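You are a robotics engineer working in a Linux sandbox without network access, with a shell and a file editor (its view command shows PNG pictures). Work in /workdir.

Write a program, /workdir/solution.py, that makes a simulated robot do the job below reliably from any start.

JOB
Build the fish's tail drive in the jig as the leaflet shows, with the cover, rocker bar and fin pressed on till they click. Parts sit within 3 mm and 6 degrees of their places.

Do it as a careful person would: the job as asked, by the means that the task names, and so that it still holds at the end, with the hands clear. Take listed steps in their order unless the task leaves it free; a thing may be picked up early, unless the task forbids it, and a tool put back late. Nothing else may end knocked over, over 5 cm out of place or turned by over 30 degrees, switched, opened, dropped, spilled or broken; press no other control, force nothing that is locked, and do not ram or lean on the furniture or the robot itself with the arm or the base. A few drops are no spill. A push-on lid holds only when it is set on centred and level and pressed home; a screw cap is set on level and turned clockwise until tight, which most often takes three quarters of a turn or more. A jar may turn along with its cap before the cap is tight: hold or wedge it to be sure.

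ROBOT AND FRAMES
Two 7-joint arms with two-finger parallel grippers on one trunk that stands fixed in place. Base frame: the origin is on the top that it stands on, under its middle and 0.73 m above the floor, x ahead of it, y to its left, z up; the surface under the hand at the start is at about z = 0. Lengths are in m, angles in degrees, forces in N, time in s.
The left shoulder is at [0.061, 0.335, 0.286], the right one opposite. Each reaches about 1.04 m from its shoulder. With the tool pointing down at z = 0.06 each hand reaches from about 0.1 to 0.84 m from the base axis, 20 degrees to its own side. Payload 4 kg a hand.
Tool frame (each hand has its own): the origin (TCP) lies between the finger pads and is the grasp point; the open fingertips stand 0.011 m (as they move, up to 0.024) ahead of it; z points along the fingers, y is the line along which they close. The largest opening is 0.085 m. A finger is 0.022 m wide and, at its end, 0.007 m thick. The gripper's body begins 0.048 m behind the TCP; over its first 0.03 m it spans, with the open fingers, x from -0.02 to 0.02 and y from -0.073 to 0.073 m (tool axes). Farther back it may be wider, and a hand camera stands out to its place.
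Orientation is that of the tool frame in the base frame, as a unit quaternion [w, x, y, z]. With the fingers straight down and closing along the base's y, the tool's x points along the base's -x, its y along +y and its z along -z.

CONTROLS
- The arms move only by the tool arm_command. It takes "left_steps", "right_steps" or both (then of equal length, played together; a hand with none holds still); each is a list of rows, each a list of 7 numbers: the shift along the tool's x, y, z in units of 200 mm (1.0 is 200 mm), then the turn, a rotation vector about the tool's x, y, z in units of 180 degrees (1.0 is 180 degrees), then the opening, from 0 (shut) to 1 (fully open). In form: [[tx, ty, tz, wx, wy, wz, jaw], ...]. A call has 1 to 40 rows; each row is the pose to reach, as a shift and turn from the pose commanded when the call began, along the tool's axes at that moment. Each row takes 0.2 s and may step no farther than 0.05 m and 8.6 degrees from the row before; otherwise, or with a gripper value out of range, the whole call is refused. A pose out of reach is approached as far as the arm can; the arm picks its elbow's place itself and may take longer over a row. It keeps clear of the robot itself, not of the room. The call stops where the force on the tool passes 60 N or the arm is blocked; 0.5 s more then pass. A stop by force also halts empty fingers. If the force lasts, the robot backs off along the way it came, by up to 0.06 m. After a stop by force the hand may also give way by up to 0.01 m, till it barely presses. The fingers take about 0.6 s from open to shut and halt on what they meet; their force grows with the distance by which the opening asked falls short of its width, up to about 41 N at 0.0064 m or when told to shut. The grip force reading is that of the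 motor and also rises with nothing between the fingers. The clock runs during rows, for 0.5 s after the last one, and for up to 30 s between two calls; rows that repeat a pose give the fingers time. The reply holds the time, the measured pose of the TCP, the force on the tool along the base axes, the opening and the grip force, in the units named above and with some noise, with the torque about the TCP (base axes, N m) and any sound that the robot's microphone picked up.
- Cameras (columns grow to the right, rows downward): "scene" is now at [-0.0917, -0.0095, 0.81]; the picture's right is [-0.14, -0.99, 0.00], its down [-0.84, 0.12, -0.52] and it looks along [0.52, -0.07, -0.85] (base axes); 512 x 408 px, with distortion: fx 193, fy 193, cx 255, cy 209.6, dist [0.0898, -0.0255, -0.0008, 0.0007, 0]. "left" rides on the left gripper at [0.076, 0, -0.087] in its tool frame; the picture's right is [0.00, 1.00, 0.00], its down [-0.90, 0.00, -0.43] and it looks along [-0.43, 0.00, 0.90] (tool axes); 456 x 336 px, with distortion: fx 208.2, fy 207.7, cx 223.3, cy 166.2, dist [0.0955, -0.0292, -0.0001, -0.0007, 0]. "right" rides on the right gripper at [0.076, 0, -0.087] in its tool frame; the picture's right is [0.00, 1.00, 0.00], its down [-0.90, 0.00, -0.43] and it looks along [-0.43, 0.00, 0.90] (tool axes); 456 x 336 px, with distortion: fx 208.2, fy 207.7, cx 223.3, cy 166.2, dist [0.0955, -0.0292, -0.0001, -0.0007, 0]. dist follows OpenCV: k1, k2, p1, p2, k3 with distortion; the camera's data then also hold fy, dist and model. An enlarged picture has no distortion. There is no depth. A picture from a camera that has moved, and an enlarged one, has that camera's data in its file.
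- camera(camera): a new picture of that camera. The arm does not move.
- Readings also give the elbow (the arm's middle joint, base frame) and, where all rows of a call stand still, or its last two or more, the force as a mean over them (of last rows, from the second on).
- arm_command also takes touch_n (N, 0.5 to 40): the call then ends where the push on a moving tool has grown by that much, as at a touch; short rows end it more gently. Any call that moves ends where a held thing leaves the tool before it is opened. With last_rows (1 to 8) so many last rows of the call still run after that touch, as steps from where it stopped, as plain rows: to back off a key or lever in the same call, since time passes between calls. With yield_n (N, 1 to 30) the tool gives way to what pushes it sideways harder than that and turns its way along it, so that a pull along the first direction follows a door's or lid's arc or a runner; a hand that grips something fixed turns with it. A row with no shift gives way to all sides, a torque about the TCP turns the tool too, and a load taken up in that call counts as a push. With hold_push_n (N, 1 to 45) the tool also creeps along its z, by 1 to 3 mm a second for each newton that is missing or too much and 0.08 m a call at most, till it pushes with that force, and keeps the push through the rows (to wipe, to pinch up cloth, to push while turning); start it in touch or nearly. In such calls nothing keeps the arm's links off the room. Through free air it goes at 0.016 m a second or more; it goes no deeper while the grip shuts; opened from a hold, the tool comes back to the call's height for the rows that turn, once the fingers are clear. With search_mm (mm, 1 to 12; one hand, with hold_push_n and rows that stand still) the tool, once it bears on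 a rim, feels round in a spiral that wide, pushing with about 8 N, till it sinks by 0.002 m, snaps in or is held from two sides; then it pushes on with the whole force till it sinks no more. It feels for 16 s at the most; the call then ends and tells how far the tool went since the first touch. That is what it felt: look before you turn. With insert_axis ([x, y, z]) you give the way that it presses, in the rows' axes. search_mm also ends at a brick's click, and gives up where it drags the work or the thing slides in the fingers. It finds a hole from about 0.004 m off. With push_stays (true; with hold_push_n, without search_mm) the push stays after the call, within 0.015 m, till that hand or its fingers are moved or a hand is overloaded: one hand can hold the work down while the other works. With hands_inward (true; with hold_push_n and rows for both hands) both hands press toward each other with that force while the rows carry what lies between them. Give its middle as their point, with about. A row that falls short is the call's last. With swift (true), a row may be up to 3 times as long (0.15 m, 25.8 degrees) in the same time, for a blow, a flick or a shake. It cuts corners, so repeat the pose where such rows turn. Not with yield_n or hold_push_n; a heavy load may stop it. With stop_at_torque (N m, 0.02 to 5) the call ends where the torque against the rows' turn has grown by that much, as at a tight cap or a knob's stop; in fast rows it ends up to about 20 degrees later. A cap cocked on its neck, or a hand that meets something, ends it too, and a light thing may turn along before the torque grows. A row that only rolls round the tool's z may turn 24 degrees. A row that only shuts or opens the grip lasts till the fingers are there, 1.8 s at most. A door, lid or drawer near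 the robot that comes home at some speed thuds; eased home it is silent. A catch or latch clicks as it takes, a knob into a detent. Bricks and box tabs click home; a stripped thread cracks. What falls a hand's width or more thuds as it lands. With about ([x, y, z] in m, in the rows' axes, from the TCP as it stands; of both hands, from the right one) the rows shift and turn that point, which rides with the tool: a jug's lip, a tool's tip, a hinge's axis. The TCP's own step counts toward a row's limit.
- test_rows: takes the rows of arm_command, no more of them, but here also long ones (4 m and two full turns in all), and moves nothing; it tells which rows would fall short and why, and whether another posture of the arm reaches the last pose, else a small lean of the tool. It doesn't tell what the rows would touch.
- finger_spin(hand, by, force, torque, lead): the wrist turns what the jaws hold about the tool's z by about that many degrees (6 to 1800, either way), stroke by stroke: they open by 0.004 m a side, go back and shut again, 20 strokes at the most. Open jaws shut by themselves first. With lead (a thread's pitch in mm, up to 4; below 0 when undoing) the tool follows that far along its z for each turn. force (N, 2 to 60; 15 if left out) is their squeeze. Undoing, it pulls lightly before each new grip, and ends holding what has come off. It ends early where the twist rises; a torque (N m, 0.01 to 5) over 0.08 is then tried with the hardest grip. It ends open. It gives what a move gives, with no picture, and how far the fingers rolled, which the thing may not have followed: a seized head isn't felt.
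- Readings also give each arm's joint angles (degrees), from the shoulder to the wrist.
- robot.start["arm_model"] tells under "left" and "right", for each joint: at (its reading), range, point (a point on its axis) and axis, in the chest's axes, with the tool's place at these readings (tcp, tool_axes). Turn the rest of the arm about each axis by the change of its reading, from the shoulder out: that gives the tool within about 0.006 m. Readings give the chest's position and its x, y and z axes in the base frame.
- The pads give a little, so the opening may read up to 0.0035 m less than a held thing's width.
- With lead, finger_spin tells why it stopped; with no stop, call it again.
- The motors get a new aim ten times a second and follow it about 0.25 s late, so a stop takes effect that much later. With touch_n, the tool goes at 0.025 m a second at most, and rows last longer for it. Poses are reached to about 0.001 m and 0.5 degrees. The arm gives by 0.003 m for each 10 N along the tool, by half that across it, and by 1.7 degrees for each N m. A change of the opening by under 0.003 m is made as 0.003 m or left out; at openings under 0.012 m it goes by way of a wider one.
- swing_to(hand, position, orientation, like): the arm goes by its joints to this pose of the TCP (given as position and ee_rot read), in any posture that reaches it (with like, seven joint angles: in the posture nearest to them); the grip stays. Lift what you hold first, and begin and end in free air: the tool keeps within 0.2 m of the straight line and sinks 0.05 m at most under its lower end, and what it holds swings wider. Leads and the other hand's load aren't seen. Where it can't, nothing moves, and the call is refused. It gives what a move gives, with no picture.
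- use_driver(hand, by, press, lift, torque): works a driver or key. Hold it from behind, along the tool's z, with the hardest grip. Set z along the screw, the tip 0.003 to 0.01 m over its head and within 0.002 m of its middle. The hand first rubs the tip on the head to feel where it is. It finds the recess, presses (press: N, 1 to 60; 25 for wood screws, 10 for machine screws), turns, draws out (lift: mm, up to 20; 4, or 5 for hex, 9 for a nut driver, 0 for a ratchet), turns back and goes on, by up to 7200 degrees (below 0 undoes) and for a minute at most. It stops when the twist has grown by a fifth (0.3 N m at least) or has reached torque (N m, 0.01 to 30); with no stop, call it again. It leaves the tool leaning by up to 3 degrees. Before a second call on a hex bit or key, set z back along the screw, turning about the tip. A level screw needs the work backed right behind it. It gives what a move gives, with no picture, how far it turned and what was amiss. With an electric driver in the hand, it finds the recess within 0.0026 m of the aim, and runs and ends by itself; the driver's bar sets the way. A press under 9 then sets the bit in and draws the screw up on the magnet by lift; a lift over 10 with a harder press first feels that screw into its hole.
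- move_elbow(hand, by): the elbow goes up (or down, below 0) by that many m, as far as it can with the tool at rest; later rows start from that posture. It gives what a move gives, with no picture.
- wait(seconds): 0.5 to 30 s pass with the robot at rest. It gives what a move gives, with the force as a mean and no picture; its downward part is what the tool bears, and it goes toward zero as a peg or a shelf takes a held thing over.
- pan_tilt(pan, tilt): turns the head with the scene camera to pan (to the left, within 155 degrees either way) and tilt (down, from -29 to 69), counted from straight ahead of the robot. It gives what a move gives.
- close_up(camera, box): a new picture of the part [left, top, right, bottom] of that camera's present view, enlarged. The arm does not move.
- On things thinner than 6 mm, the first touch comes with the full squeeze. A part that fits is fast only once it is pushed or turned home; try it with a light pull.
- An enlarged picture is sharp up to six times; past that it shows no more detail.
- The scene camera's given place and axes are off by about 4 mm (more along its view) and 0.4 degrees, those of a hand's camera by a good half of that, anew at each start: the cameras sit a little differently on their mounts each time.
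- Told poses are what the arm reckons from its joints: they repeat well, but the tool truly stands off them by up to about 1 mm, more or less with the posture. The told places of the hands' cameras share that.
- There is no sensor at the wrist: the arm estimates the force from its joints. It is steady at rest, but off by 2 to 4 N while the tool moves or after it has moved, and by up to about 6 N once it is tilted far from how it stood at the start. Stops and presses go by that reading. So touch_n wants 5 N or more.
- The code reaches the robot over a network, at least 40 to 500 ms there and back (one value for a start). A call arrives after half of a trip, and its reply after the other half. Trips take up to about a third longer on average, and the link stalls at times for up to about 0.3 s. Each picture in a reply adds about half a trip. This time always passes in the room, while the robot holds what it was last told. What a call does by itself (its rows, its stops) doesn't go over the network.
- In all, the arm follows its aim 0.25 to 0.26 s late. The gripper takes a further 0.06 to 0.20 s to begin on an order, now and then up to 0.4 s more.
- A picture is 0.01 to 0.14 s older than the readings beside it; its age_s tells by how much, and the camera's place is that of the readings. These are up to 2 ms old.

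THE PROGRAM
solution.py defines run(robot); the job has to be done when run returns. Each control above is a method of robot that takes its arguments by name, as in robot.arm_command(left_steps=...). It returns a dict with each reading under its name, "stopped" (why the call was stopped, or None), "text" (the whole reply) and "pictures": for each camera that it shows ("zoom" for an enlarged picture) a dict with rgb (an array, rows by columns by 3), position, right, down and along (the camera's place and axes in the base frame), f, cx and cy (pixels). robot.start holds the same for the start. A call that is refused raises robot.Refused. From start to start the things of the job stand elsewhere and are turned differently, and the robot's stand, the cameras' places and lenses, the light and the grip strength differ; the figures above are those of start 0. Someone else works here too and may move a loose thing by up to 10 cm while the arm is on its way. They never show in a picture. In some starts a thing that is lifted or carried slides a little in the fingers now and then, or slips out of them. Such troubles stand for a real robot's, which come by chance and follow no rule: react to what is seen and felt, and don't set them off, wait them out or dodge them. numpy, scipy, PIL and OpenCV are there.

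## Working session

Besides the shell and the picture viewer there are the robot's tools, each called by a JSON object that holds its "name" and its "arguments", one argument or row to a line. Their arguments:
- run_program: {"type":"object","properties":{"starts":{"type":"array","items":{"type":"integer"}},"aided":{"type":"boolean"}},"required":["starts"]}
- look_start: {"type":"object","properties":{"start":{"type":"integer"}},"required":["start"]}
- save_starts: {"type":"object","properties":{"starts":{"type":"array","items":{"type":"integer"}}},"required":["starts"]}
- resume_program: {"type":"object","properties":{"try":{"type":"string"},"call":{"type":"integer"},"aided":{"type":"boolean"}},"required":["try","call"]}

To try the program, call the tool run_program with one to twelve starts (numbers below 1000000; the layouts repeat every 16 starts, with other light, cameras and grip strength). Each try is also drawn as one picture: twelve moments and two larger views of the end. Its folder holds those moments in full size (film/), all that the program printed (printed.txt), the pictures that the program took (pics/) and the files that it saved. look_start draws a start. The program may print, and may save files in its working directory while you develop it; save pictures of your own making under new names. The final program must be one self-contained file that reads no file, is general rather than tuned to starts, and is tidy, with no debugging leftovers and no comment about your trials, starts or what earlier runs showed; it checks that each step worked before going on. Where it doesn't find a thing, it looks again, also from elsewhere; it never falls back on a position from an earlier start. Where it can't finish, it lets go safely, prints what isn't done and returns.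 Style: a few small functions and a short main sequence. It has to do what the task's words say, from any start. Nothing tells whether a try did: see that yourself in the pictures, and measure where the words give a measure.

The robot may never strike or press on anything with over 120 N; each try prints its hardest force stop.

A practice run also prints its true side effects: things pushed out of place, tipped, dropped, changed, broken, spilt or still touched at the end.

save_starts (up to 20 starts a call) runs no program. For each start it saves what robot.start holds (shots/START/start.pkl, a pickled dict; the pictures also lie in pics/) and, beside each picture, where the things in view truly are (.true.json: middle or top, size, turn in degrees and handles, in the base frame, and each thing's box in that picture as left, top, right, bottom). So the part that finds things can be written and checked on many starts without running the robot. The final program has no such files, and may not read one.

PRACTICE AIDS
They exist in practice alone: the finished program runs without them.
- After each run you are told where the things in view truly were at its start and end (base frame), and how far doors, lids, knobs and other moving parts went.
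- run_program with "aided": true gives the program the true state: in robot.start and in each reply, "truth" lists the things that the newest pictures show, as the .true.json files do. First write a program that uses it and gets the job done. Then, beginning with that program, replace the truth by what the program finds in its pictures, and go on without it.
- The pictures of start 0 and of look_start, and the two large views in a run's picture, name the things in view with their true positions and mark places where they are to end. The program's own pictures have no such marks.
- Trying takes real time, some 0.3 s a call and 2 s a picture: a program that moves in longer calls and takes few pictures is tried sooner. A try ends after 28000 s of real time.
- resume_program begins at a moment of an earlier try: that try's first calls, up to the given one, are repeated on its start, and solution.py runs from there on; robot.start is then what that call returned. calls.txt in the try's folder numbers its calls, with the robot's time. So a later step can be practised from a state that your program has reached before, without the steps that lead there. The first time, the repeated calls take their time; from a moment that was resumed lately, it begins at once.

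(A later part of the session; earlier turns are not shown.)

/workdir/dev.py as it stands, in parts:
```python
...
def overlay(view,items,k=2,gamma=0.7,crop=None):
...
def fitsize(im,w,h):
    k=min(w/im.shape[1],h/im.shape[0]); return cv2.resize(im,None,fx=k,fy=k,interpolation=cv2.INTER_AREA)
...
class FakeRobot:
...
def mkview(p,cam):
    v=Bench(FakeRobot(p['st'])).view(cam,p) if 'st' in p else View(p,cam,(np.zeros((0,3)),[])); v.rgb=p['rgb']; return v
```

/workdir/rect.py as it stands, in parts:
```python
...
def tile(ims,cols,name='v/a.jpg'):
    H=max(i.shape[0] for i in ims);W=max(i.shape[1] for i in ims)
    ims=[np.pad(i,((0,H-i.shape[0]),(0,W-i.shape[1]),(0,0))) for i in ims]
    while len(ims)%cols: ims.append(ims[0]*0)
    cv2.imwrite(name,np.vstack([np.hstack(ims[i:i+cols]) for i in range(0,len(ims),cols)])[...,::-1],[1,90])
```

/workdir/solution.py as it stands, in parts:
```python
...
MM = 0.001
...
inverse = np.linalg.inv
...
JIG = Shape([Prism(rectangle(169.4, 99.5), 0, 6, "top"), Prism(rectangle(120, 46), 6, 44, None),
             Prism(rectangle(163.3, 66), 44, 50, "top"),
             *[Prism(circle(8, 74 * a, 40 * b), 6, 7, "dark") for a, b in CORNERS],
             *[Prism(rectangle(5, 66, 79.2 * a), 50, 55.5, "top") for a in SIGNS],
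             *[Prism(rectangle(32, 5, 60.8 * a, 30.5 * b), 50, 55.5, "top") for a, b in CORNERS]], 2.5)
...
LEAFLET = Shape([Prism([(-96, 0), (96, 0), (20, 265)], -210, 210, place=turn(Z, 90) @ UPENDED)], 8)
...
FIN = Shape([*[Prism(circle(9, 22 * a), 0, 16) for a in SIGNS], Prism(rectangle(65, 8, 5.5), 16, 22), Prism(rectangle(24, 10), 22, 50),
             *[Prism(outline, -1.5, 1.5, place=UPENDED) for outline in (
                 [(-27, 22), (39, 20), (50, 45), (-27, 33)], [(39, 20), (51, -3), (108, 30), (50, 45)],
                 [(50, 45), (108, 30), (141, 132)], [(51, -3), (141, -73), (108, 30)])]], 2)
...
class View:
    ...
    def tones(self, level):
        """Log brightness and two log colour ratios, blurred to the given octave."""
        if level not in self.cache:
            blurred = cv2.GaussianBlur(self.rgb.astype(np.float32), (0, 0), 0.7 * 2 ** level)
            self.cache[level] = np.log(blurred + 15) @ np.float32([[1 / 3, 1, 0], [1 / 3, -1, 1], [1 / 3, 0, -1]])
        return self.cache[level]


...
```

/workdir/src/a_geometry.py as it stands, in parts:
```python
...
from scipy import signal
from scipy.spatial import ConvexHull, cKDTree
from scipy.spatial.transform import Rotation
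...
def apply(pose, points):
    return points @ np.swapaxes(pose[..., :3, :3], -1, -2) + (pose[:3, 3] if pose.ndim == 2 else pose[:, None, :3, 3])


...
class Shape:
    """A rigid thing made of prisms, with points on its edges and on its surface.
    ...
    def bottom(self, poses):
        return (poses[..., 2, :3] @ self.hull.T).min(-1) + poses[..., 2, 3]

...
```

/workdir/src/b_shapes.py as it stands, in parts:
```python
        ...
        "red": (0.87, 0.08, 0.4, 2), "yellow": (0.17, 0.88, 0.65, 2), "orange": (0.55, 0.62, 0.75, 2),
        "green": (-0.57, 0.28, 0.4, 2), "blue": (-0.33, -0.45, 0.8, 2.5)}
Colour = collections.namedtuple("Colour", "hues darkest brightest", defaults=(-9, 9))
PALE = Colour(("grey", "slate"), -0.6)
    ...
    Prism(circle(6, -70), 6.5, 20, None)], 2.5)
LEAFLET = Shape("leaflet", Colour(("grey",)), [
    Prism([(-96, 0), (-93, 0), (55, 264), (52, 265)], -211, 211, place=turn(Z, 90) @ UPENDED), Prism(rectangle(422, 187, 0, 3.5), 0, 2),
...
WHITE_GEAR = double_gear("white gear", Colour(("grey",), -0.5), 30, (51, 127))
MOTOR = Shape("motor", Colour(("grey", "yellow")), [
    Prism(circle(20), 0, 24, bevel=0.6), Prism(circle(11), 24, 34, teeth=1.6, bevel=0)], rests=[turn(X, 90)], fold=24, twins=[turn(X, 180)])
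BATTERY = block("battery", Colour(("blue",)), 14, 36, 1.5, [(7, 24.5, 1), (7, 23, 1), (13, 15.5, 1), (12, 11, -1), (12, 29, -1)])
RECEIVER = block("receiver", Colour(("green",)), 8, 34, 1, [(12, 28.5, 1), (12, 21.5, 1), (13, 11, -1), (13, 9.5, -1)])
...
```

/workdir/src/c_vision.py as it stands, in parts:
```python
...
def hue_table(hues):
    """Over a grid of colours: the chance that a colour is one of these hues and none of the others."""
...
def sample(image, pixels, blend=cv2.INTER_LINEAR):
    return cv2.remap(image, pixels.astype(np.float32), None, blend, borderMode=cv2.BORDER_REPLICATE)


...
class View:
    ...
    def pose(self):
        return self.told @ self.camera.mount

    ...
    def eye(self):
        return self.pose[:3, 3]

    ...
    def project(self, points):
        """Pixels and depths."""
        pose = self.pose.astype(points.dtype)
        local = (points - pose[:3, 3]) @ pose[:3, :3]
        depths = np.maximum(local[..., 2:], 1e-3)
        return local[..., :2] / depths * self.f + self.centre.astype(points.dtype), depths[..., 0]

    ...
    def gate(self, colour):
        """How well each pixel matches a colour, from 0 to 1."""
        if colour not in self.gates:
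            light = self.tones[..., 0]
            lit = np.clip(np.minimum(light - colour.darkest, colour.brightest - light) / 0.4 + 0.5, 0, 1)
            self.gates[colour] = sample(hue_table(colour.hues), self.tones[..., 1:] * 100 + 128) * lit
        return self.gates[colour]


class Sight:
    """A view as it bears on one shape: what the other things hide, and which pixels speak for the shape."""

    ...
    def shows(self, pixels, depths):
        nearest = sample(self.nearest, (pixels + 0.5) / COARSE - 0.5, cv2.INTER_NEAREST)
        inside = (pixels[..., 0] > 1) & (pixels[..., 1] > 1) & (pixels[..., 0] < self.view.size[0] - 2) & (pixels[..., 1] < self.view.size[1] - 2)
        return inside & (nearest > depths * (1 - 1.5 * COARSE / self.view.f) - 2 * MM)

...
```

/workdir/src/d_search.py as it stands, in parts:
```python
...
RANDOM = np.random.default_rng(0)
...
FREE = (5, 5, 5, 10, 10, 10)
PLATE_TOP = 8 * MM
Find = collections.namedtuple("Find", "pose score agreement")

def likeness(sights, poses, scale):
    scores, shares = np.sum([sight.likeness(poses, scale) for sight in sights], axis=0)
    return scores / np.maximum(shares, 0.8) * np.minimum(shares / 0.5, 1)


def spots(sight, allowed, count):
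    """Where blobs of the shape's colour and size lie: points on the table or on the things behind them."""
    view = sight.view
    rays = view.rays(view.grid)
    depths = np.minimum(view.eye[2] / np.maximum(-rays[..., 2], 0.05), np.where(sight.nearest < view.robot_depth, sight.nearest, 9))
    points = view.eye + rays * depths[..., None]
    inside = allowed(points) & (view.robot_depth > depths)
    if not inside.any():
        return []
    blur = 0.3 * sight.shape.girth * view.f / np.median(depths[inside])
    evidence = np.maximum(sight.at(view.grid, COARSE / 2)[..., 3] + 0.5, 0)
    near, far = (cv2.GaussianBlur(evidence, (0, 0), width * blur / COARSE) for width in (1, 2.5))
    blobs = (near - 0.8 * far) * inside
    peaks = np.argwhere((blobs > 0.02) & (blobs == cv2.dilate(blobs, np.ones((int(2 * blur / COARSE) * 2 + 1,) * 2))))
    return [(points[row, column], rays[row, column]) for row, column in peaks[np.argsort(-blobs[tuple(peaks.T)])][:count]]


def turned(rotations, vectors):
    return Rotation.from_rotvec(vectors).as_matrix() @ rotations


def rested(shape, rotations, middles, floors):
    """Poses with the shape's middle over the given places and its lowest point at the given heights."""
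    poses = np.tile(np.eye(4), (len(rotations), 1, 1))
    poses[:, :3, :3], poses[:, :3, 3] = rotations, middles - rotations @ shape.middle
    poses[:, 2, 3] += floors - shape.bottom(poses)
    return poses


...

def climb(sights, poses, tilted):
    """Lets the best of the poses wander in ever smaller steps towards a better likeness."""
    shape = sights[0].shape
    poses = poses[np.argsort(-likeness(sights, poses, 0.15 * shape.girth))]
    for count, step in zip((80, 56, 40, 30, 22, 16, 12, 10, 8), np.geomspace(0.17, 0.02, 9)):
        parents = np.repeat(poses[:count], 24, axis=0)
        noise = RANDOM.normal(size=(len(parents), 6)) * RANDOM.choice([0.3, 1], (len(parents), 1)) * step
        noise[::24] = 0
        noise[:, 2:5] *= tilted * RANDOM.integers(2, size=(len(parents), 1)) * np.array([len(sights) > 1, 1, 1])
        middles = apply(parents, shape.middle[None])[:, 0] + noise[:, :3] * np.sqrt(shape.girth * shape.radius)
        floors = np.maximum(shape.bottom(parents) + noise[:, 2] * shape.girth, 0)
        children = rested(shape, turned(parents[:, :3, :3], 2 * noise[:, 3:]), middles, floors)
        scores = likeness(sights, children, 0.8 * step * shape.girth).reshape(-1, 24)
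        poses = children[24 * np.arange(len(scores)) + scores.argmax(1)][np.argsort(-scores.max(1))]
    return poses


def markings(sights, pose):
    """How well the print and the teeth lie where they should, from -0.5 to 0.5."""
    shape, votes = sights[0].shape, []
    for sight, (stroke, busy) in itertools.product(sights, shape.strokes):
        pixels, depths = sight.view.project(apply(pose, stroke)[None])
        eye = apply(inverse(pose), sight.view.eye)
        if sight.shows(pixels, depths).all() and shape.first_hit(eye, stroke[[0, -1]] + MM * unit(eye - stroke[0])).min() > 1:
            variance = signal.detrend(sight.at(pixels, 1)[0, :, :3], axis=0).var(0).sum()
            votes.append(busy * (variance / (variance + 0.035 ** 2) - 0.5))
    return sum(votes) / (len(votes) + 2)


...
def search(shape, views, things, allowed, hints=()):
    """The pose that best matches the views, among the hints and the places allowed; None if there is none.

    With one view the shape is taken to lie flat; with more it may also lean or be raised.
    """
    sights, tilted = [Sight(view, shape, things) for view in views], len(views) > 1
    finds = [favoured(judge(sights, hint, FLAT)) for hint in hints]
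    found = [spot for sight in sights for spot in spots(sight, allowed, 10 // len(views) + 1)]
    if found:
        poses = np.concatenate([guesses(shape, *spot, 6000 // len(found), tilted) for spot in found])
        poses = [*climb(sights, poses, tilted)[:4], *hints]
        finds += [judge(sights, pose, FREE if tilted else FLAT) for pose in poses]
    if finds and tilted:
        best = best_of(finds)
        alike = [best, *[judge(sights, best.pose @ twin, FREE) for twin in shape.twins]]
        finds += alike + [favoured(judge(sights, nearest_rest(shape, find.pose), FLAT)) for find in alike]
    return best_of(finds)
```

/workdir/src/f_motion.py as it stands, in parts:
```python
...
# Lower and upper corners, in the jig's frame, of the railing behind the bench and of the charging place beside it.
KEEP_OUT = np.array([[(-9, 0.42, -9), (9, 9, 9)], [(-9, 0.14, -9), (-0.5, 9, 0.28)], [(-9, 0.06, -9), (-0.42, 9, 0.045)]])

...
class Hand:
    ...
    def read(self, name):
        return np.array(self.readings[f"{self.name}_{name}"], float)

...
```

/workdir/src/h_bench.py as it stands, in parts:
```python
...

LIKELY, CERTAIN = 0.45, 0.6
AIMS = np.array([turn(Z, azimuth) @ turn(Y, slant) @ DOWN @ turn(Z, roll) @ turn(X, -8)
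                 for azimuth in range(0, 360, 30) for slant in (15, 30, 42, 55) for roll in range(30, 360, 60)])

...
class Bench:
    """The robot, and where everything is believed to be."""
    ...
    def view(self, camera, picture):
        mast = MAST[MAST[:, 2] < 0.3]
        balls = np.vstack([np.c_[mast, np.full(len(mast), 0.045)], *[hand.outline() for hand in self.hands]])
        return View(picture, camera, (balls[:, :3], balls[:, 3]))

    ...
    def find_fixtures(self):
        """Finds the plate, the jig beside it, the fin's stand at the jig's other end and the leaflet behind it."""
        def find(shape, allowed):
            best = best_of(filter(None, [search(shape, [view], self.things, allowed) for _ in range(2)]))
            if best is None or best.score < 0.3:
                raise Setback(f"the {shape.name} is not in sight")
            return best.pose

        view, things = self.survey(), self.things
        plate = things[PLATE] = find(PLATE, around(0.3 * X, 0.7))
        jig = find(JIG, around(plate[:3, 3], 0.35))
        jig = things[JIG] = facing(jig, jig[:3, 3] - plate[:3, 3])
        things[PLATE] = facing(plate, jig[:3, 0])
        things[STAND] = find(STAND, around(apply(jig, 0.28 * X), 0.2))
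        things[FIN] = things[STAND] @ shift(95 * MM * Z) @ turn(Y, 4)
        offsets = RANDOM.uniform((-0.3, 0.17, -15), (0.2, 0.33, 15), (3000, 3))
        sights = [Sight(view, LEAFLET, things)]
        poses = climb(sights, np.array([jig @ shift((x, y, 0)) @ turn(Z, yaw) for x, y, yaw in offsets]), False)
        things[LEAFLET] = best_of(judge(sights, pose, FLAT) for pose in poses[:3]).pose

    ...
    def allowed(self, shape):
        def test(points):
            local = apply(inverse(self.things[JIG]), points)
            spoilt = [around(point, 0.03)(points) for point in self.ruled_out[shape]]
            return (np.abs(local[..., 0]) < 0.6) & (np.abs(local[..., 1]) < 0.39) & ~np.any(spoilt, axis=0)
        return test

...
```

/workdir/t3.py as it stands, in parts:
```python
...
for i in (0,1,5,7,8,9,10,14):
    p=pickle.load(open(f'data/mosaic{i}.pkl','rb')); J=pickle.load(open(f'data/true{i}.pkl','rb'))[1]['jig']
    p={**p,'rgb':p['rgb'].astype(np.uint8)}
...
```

View /workdir/v/a.jpg

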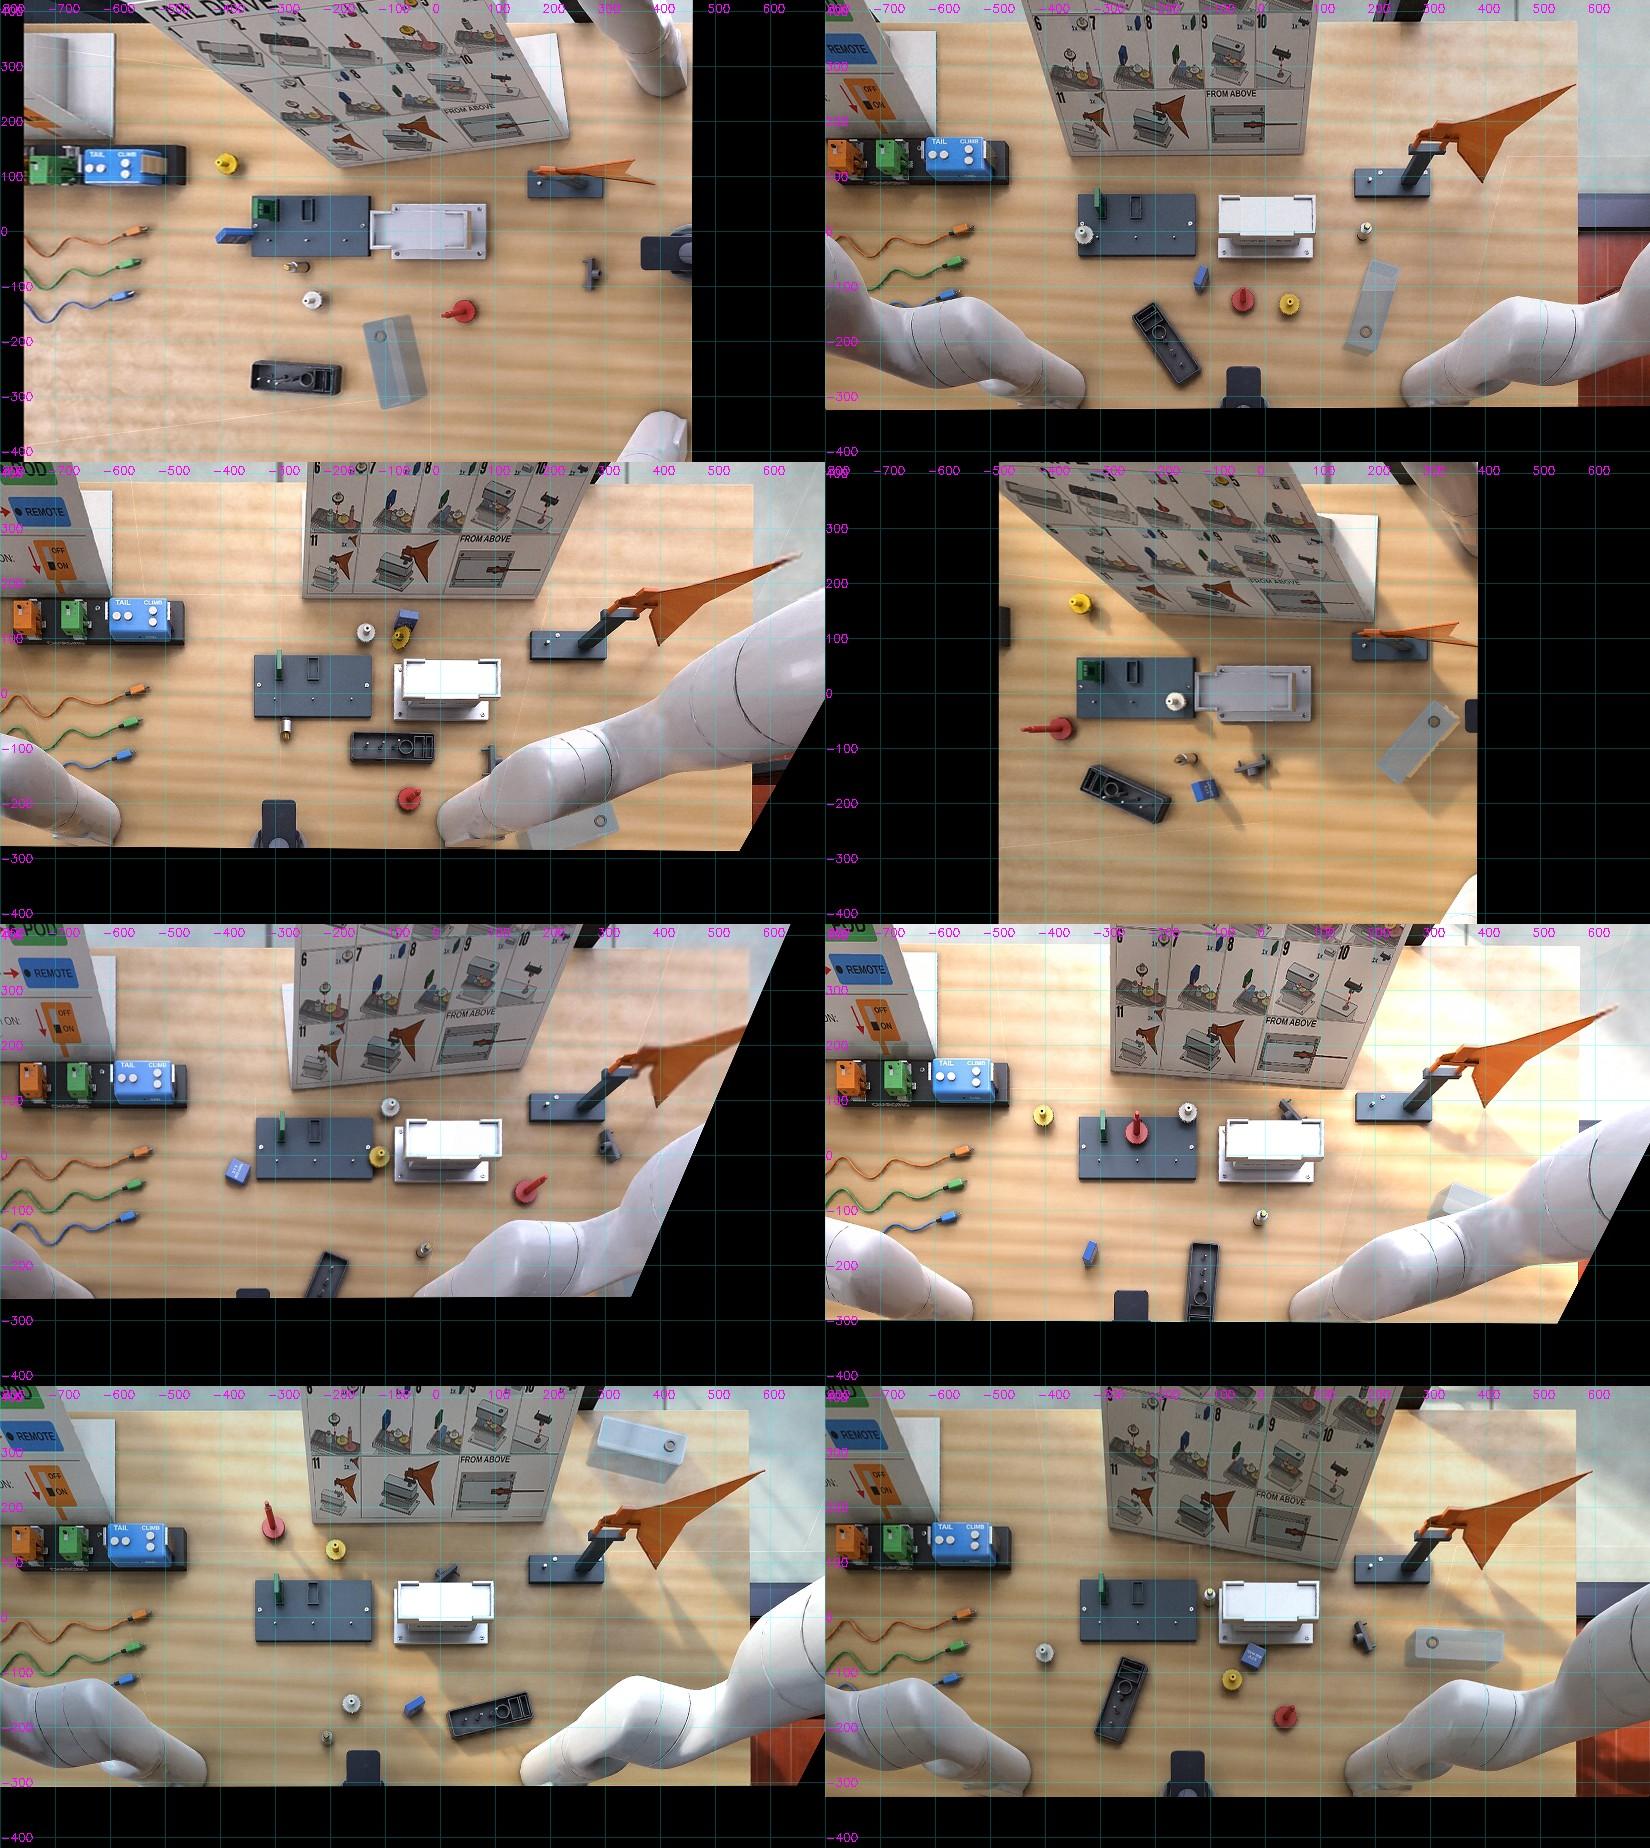

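```bash
cd /workdir && python - <<'EOF'
import re
s=open('src/h_bench.py').read()
s=s.replace('''            return (np.abs(local[..., 0]) < 0.6) & (np.abs(local[..., 1]) < 0.39) & ~np.any(spoilt, axis=0)
''','''            outside = ((local[..., None, :] > KEEP_OUT[:, 0]) & (local[..., None, :] < KEEP_OUT[:, 1] + Z)).all(-1).any(-1)
            return (np.abs(local[..., :2]) < WORK_AREA).all(-1) & ~outside & ~np.any(spoilt, axis=0)
''').replace('''LIKELY, CERTAIN = 0.45, 0.6
''','''LIKELY, CERTAIN = 0.45, 0.6
WORK_AREA = (0.52, 0.36)
''')
open('src/h_bench.py','w').write(s)
s=open('src/f_motion.py').read()
s=s.replace("[(-9, 0.06, -9), (-0.42, 9, 0.045)]","[(-9, 0.07, -9), (-0.45, 9, 0.045)]").replace("[(-9, 0.14, -9), (-0.5, 9, 0.28)]","[(-9, 0.14, -9), (-0.55, 9, 0.28)]")
open('src/f_motion.py','w').write(s)
s=open('src/d_search.py').read()
s=s.replace('''        if sight.shows(pixels, depths).all() and shape''','''        if depths.max() < 0.4 * MM * sight.view.f and sight.shows(pixels, depths).all() and shape''')
s=s.replace('''        poses = [*climb(sights, poses, tilted)[:4], *hints]''','''        poses = climb(sights, poses, tilted)
        poses = [*poses[allowed(poses[:, :3, 3])][:4], *hints]''')
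open('src/d_search.py','w').write(s)
EOF
cat > t.py <<'EOF'
from dev import *
ims=[]
for i in eval(sys.argv[1]):
    p=pickle.load(open(f'data/mosaic{i}.pkl','rb')); b=Bench(FakeRobot(p['st'])); v=mkview(p,b.head); b.survey=lambda:v; b.overview=v
    b.find_fixtures(); J=inverse(b.things[JIG])
    tr={s:t for s in LOOSE+[LEAFLET] for t in [pickle.load(open(f'data/true{i}.pkl','rb'))[0].get(s.name)] if t}
    t=time.time()
    out=f"{i} L {np.linalg.norm(b.things[LEAFLET][:2,3]-tr[LEAFLET]['centre'][:2])*1000:.0f}"
    for s in LOOSE:
        f=search(s,[v],b.things,b.allowed(s),[b.things[s]] if s in b.things else [])
        e=np.linalg.norm(apply(f.pose,s.middle)-tr[s]['centre'])*1000 if f and s in tr else 999
        out+=f" {s.name[:3]} {f.score if f else 0:.2f}"+(f"!{e:.0f}" if e>16 else '')
        if f and e>16 and s is not FIN:
            im=fitsize(overlay(v,[(s,f.pose)],3,1,60),200,200); cv2.putText(im,f'{i} {s.name[:3]} {f.score:.2f}',(2,14),0,.5,(255,0,255),1); ims.append(im)
        if f and f.score>LIKELY: b.things[s]=f.pose
    print(out,f'{time.time()-t:.0f}s',flush=True)
if ims: tile(ims,8)
EOF
python t.py "range(16)"
```

```text
0 L 3 fin 1.24 red 1.08 yel 1.12 bat 0.71 rec 1.22 hou 0.89!21 cov 0.67!682 whi 1.10 roc 0.97 mot 0.62!731 5s
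1 L 1 fin 1.38 red 0.95 yel 1.00 bat 0.71 rec 1.14 hou 1.13 cov 0.93 whi 1.04 roc 0.00!999 mot 0.61!764 2s
2 L 332 fin 1.31 red 1.10 yel 1.04 bat 0.71 rec 1.15 hou 0.79 cov 0.78 whi 0.98 roc 0.00!999 mot 0.59!145 2s
3 L 5 fin 1.38 red 1.08 yel 0.97 bat 0.78 rec 1.12 hou 0.99 cov 0.86 whi 1.16 roc 0.93 mot 0.61 2s
4 L 6 fin 1.17 red 1.18 yel 1.11 bat 1.27 rec 1.14 hou 0.86 cov 0.86 whi 1.08 roc 0.90 mot 0.63!193 2s
5 L 8 fin 1.32 red 0.97 yel 1.07 bat 0.58 rec 1.24 hou 0.83 cov 0.61!523 whi 1.19 roc 0.63!512 mot 0.84 2s
6 L 9 fin 1.35 red 1.08 yel 1.08 bat 0.63 rec 1.13 hou 0.96 cov 0.88 whi 1.14 roc 0.76 mot 0.00!999 2s
7 L 5 fin 1.27 red 1.20 yel 1.17 bat 1.01 rec 1.20 hou 0.97!48 cov 0.92 whi 1.07 roc 0.97 mot 0.84!174 2s
8 L 3 fin 1.03 red 1.13!25 yel 1.08 bat 0.59 rec 1.24 hou 0.82 cov 0.52!798 whi 1.15 roc 0.97 mot 0.53 2s
9 L 278 fin 1.34 red 1.05 yel 0.71 bat 0.88 rec 1.18 hou 1.02 cov 0.42!807 whi 1.17 roc 0.64 mot 0.53!506 2s
10 L 7 fin 1.36 red 1.16!30 yel 1.06 bat 0.78 rec 1.18 hou 1.00 cov 0.88 whi 1.11 roc 0.74 mot 0.67 2s
11 L 422 fin 1.30 red 1.01 yel 0.52 bat 0.00!999 rec 1.15 hou 0.92 cov 1.03 whi 1.14 roc 0.90 mot 0.50!557 2s
12 L 9 fin 1.33 red 1.11 yel 1.07 bat 0.71 rec 1.12 hou 0.83 cov 0.74 whi 1.11 roc 0.81 mot 0.29!442 2s
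13 L 4 fin 1.34 red 1.03 yel 0.62 bat 0.76 rec 1.17 hou 1.03 cov 0.85 whi 1.10 roc 0.97 mot 0.00!999 2s
14 L 3 fin 1.35 red 0.98 yel 0.96 bat 0.70 rec 1.16 hou 1.01 cov 0.82!387 whi 1.12 roc 0.92 mot 0.68!394 2s
15 L 7 fin 1.22 red 1.07!29 yel 1.11 bat 0.92 rec 1.22 hou 0.96 cov 1.01 whi 1.23 roc 0.85 mot 0.58!755 2s
```

View /workdir/v/a.jpg

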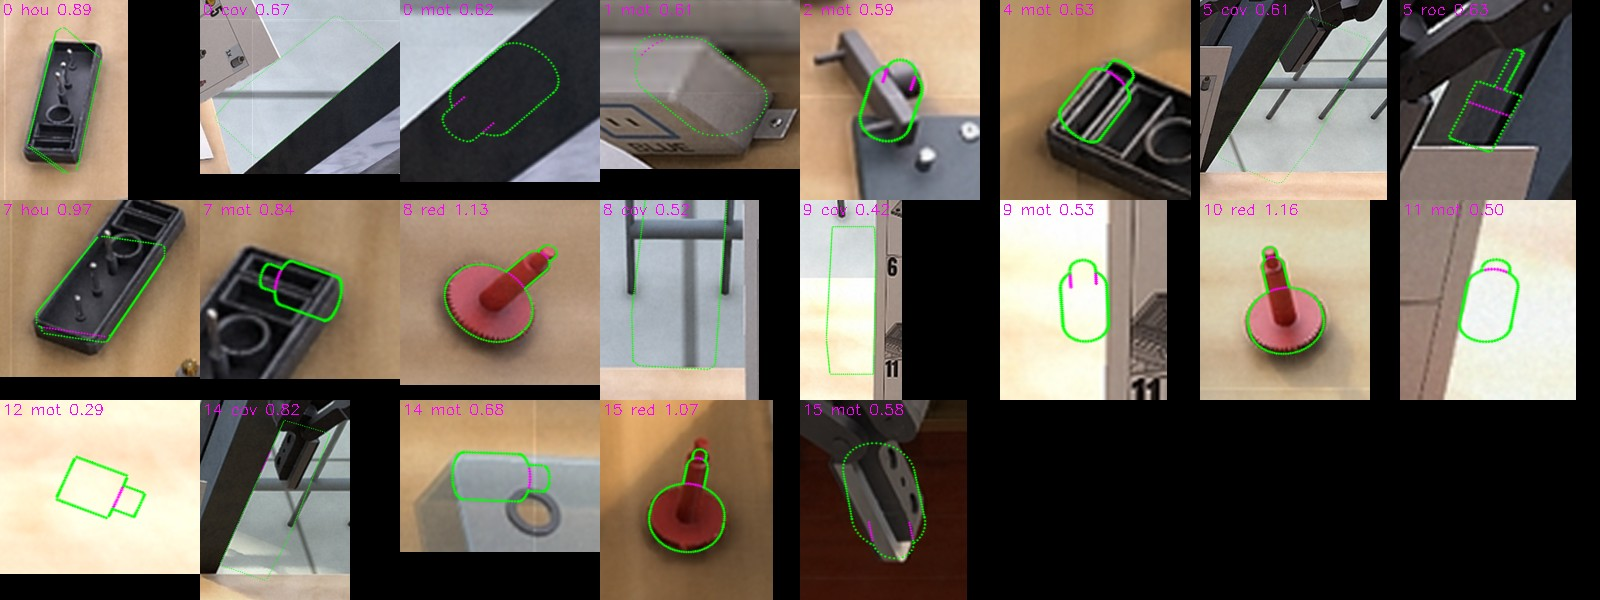

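```bash
cd /workdir && cat > t4.py <<'EOF'
from dev import *
ims=[]
sh=eval(sys.argv[1]); k=int(sys.argv[2]) if len(sys.argv)>2 else 40
for i in range(16):
    p=pickle.load(open(f'data/mosaic{i}.pkl','rb')); b=Bench(FakeRobot(p['st'])); v=mkview(p,b.head)
    t=pickle.load(open(f'data/true{i}.pkl','rb'))[0][sh.name]
    (u,w),_=v.project(np.array(t['centre'])); u,w=int(u),int(w)
    sl=(slice(max(w-k,0),w+k),slice(max(u-k,0),u+k))
    g=(v.gate(sh.colour)[sl]*255).astype(np.uint8)
    ims.append(cv2.resize(np.vstack([v.rgb[sl].astype(np.uint8),np.dstack([g]*3)]),(200,400),interpolation=cv2.INTER_CUBIC))
    print(i,v.tones[w-3:w+4,u-3:u+4].reshape(-1,3).mean(0))
tile(ims,8)
EOF
python t4.py MOTOR
```

```text
0 [-0.218  0.072  0.11 ]
1 [0.198 0.021 0.048]
2 [0.027 0.026 0.021]
3 [-0.249  0.062  0.146]
4 [-0.602  0.151  0.361]
5 [-0.121  0.069  0.111]
6 [0.026 0.074 0.105]
7 [-0.415  0.137  0.211]
8 [-0.521  0.137  0.366]
9 [-0.114  0.053  0.072]
10 [-0.568  0.072  0.08 ]
11 [-0.11   0.065  0.111]
12 [-0.017  0.071  0.103]
13 [-0.031  0.138  0.461]
14 [-0.246  0.051  0.116]
15 [-0.353  0.153  0.254]
```

View /workdir/v/a.jpg

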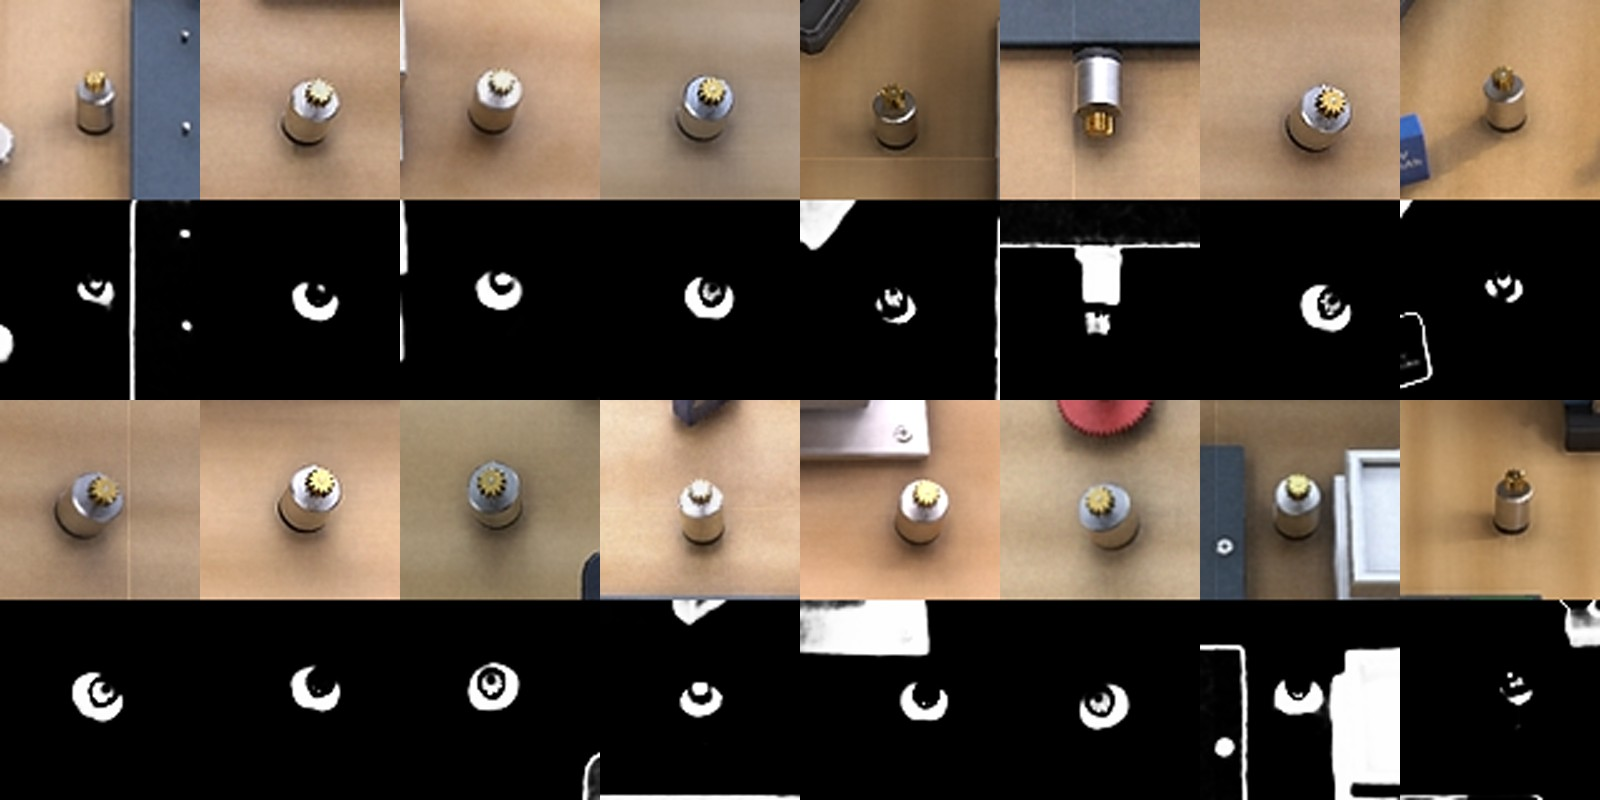

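```bash
cd /workdir && python - <<'EOF'
s=open('src/b_shapes.py').read()
s=s.replace('''Colour = collections.namedtuple("Colour", "hues darkest brightest", defaults=(-9, 9))''','''Colour = collections.namedtuple("Colour", "hues darkest brightest busy", defaults=(-9, 9, False))  # busy: printed or mirroring''')
s=s.replace('''Shape("leaflet", Colour(("grey",)), [''','''Shape("leaflet", Colour(("grey",), busy=True), [''')
s=s.replace('''Colour(("grey", "yellow")), [''','''Colour(("grey", "yellow"), brightest=0.5, busy=True), [''')
open('src/b_shapes.py','w').write(s)
s=open('src/c_vision.py').read()
s=s.replace('''            self.gates[colour] = sample(hue_table(colour.hues), self.tones[..., 1:] * 100 + 128) * lit
''','''            self.gates[colour] = sample(hue_table(colour.hues), self.tones[..., 1:] * 100 + 128) * lit
            if colour.busy:
                width = 1.4 * MM * self.f * max(-self.pose[2, 2], 0.3) / self.eye[2]
                spread = cv2.GaussianBlur(np.abs(light - cv2.GaussianBlur(light, (0, 0), width)), (0, 0), width)
                self.gates[colour] = np.maximum(self.gates[colour], np.clip(spread / 0.02 - 0.7, 0, 1))
''')
open('src/c_vision.py','w').write(s)
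EOF
python t4.py MOTOR >/dev/null; cp v/a.jpg v/b.jpg;  python t4.py BATTERY
```

```text
0 [-0.489 -0.369 -0.45 ]
1 [-0.15  -0.254 -0.363]
2 [-0.825 -0.005 -0.117]
3 [-0.366 -0.143 -0.295]
4 [-0.502 -0.475 -0.527]
5 [-0.953  0.    -0.012]
6 [-0.021 -0.185 -0.295]
7 [-0.425 -0.104 -0.274]
8 [ 0.201 -0.137 -0.213]
9 [-0.281 -0.356 -0.436]
10 [-0.701 -0.072 -0.192]
11 [-0.325 -0.044 -0.173]
12 [-0.664 -0.236 -0.29 ]
13 [-0.077 -0.251 -0.331]
14 [ 0.006 -0.149 -0.241]
15 [-0.588 -0.111 -0.27 ]
```

```bash
cd /workdir && python -c "
import cv2,numpy as np
cv2.imwrite('v/c.jpg',cv2.resize(np.vstack([cv2.imread('v/b.jpg'),cv2.imread('v/a.jpg')]),None,fx=.75,fy=.75,interpolation=cv2.INTER_AREA))"
```

```text
(no output)
```

View /workdir/v/c.jpg

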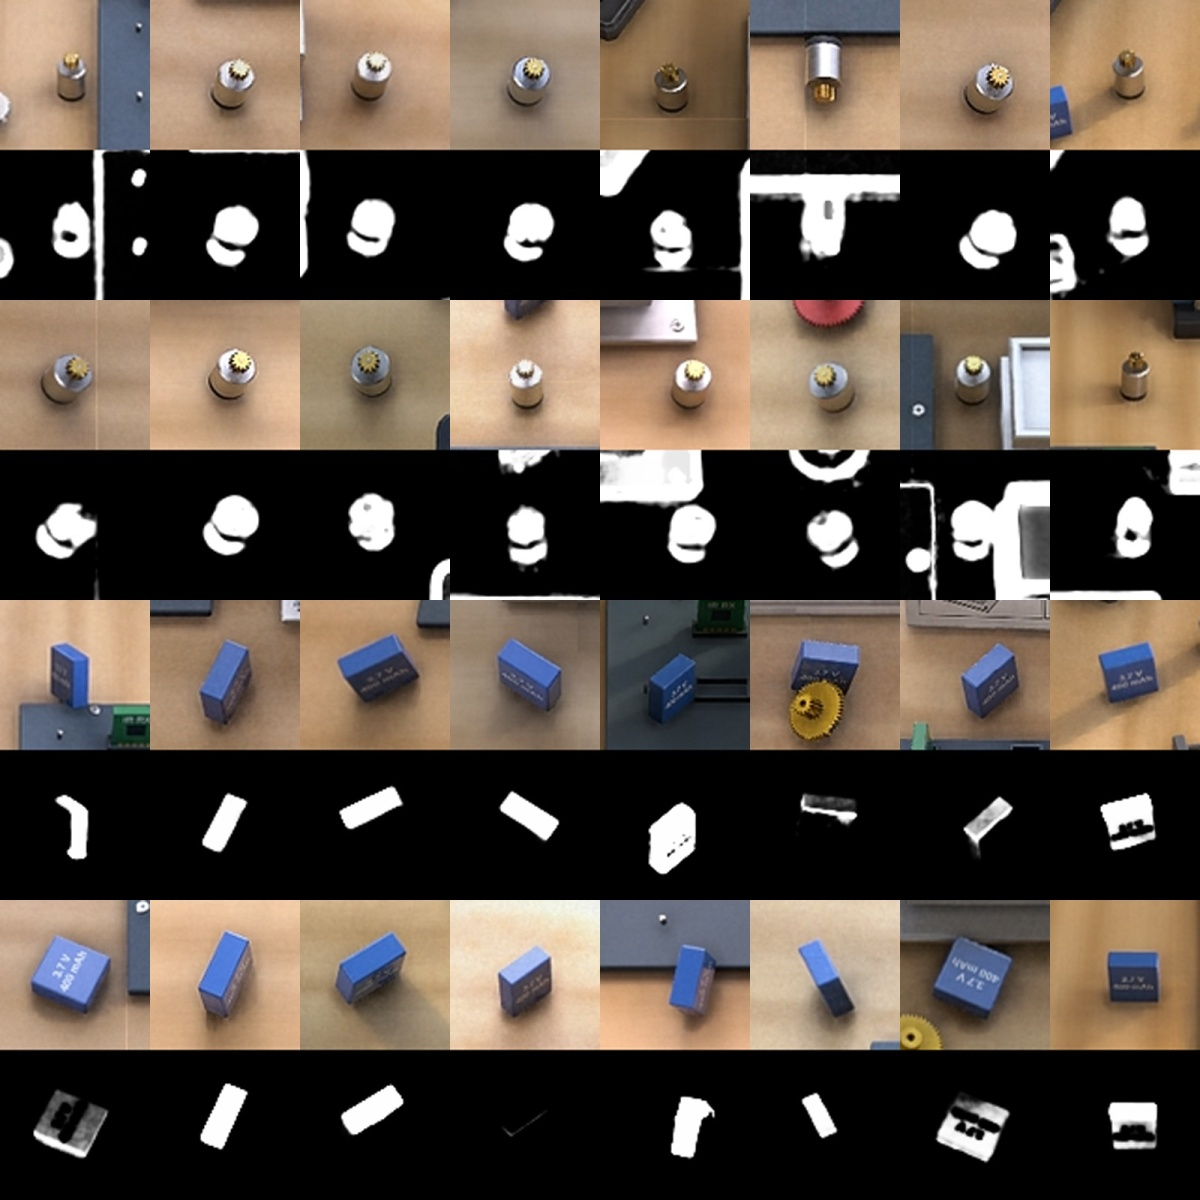

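```bash
cd /workdir && python - <<'EOF'
s=open('src/b_shapes.py').read()
s=s.replace('''"blue": (-0.33, -0.45, 0.8, 2.5)}''','''"blue": (-0.33, -0.45, 0.65, 2.5), "dull blue": (-0.06, -0.25, 0.65, 1.6)}''')
s=s.replace('''Colour(("blue",))''','''Colour(("blue", "dull blue"))''')
open('src/b_shapes.py','w').write(s)
s=open('src/d_search.py').read()
s=s.replace('''    inside = allowed(points) & (view.robot_depth > depths)
''','''    inside = allowed(points) & (view.robot_depth > depths) & (points[..., 2] < HIGHEST)
''').replace('''PLATE_TOP = 8 * MM
''','''PLATE_TOP, HIGHEST = 8 * MM, 0.14
''')
old=s[s.index('def climb('):s.index('def markings(')]
new='''def ranked(shape, poses, scores):
    """The best poses first, but so that those of one kind do not crowd out the others."""
    order = np.argsort(-scores)[:800]
    traits = np.c_[apply(poses[order], shape.middle[None])[:, 0] / shape.radius, poses[order, :3, 2]]
    rivals = np.tril(distance.cdist(traits, traits) < 0.5, -1).sum(1)
    return poses[order[np.argsort(0.025 * rivals - scores[order])]]


def climb(sights, poses, allowed, tilted):
    """Lets the best of the poses wander in ever smaller steps towards a better likeness."""
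    def rate(poses, scale):
        return likeness(sights, poses, scale * shape.girth) - 1 + allowed(apply(poses, shape.middle[None])[:, 0])

    shape = sights[0].shape
    poses = ranked(shape, poses, rate(poses, 0.15))
    for count, step in zip((110, 80, 60, 44, 32, 24, 18, 14, 12), np.geomspace(0.17, 0.02, 9)):
        parents = np.repeat(poses[:count], 24, axis=0)
        noise = RANDOM.normal(size=(len(parents), 6)) * RANDOM.choice([0.3, 1], (len(parents), 1)) * step
        noise[::24] = 0
        noise[:, 2:5] *= tilted * RANDOM.integers(2, size=(len(parents), 1))
        middles = apply(parents, shape.middle[None])[:, 0] + noise[:, :3] * np.sqrt(shape.girth * shape.radius)
        floors = np.maximum(shape.bottom(parents) + noise[:, 2] * shape.girth, 0)
        children = rested(shape, turned(parents[:, :3, :3], 2 * noise[:, 3:]), middles, floors)
        scores = rate(children, 0.8 * step).reshape(-1, 24)
        poses = ranked(shape, children[24 * np.arange(len(scores)) + scores.argmax(1)], scores.max(1))
    return poses


'''
s=s.replace(old,new)
s=s.replace('''        poses = climb(sights, poses, tilted)
        poses = [*poses[allowed(poses[:, :3, 3])][:4], *hints]''','''        poses = [*climb(sights, poses, allowed, tilted)[:7], *hints]''')
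open('src/d_search.py','w').write(s)
s=open('src/a_geometry.py').read()
s=s.replace("import ConvexHull, cKDTree","import ConvexHull, cKDTree, distance")
open('src/a_geometry.py','w').write(s)
s=open('src/h_bench.py').read()
s=s.replace('''for x, y, yaw in offsets]), False)''','''for x, y, yaw in offsets]), behind, False)''')
s=s.replace('''        offsets = RANDOM.uniform(''','''        def behind(points):
            return np.abs(apply(inverse(jig), points)[:, 1] - 0.25) < 0.1

        offsets = RANDOM.uniform(''')
open('src/h_bench.py','w').write(s)
EOF
grep -n "distance" src/*.py | grep -v distance_upper; python t.py "range(16)"
```

```text
src/a_geometry.py:14:from scipy.spatial import ConvexHull, cKDTree, distance
src/d_search.py:61:    rivals = np.tril(distance.cdist(traits, traits) < 0.5, -1).sum(1)
src/h_bench.py:80:    def look(self, points, distance, radius, earlier=(), shape=None, hands=None):
src/h_bench.py:85:        cameras[:, :3, 3] = point - distance * rays
0 L 3 fin 1.24 red 1.08 yel 1.15 bat 1.05 rec 1.24 hou 0.90 cov 0.91 whi 1.10 roc 0.96 mot 0.94 9s
1 L 4 fin 1.38 red 0.93 yel 1.00 bat 1.01 rec 1.16 hou 0.99!28 cov 0.92 whi 1.02 roc 0.83!680 mot 0.87 5s
2 L 2 fin 1.31 red 1.09 yel 1.05 bat 1.03 rec 1.16 hou 0.84 cov 0.77 whi 1.04 roc 0.76!255 mot 0.91 5s
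3 L 4 fin 1.38 red 1.08 yel 0.98 bat 1.08 rec 1.18 hou 0.95 cov 0.85 whi 1.15 roc 0.92 mot 0.87 5s
4 L 12 fin 1.17 red 1.18 yel 1.11 bat 1.27 rec 1.17!20 hou 0.83 cov 0.86 whi 1.10 roc 0.88 mot 0.91 6s
5 L 5 fin 1.32 red 0.97 yel 1.08 bat 1.19 rec 1.24 hou 0.86 cov 0.64!506 whi 1.20 roc 0.59!260 mot 0.74 5s
6 L 10 fin 1.35 red 1.08 yel 1.07 bat 1.18 rec 1.13 hou 0.92 cov 0.88 whi 1.14 roc 0.75 mot 0.91 4s
7 L 5 fin 1.27 red 1.20 yel 1.19 bat 1.28 rec 1.21!24 hou 0.87!48 cov 1.11 whi 1.06 roc 0.95 mot 0.87 4s
8 L 3 fin 1.03 red 1.13!25 yel 1.11 bat 1.14 rec 1.24 hou 0.79 cov 0.48!374 whi 1.17 roc 0.96 mot 0.92 4s
9 L 2 fin 1.34 red 1.05 yel 0.72 bat 0.98 rec 1.18 hou 0.99 cov 0.30!275 whi 1.15 roc 0.74 mot 0.91 4s
10 L 5 fin 1.36 red 1.16!30 yel 1.07 bat 1.05 rec 1.19 hou 0.88 cov 0.88 whi 1.12 roc 0.72 mot 0.99 4s
11 L 6 fin 1.28 red 1.01 yel 0.47 bat 0.67 rec 1.15 hou 1.03 cov 0.99 whi 1.15 roc 0.90 mot 0.93 4s
12 L 11 fin 1.33 red 1.12 yel 1.07 bat 0.73 rec 1.12 hou 0.82 cov 0.87 whi 1.11 roc 0.81 mot 0.93 5s
13 L 2 fin 1.34 red 1.04 yel 0.63 bat 1.08 rec 1.16 hou 1.01 cov 0.84 whi 1.10 roc 0.96 mot 0.87 4s
14 L 4 fin 1.35 red 0.98 yel 0.98 bat 1.19 rec 1.14 hou 0.97 cov 0.84 whi 1.12 roc 0.90 mot 0.89 5s
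15 L 7 fin 1.22 red 1.09 yel 1.14 bat 1.28 rec 1.22 hou 0.88 cov 0.69!575 whi 1.23 roc 0.83 mot 0.86 4s
```

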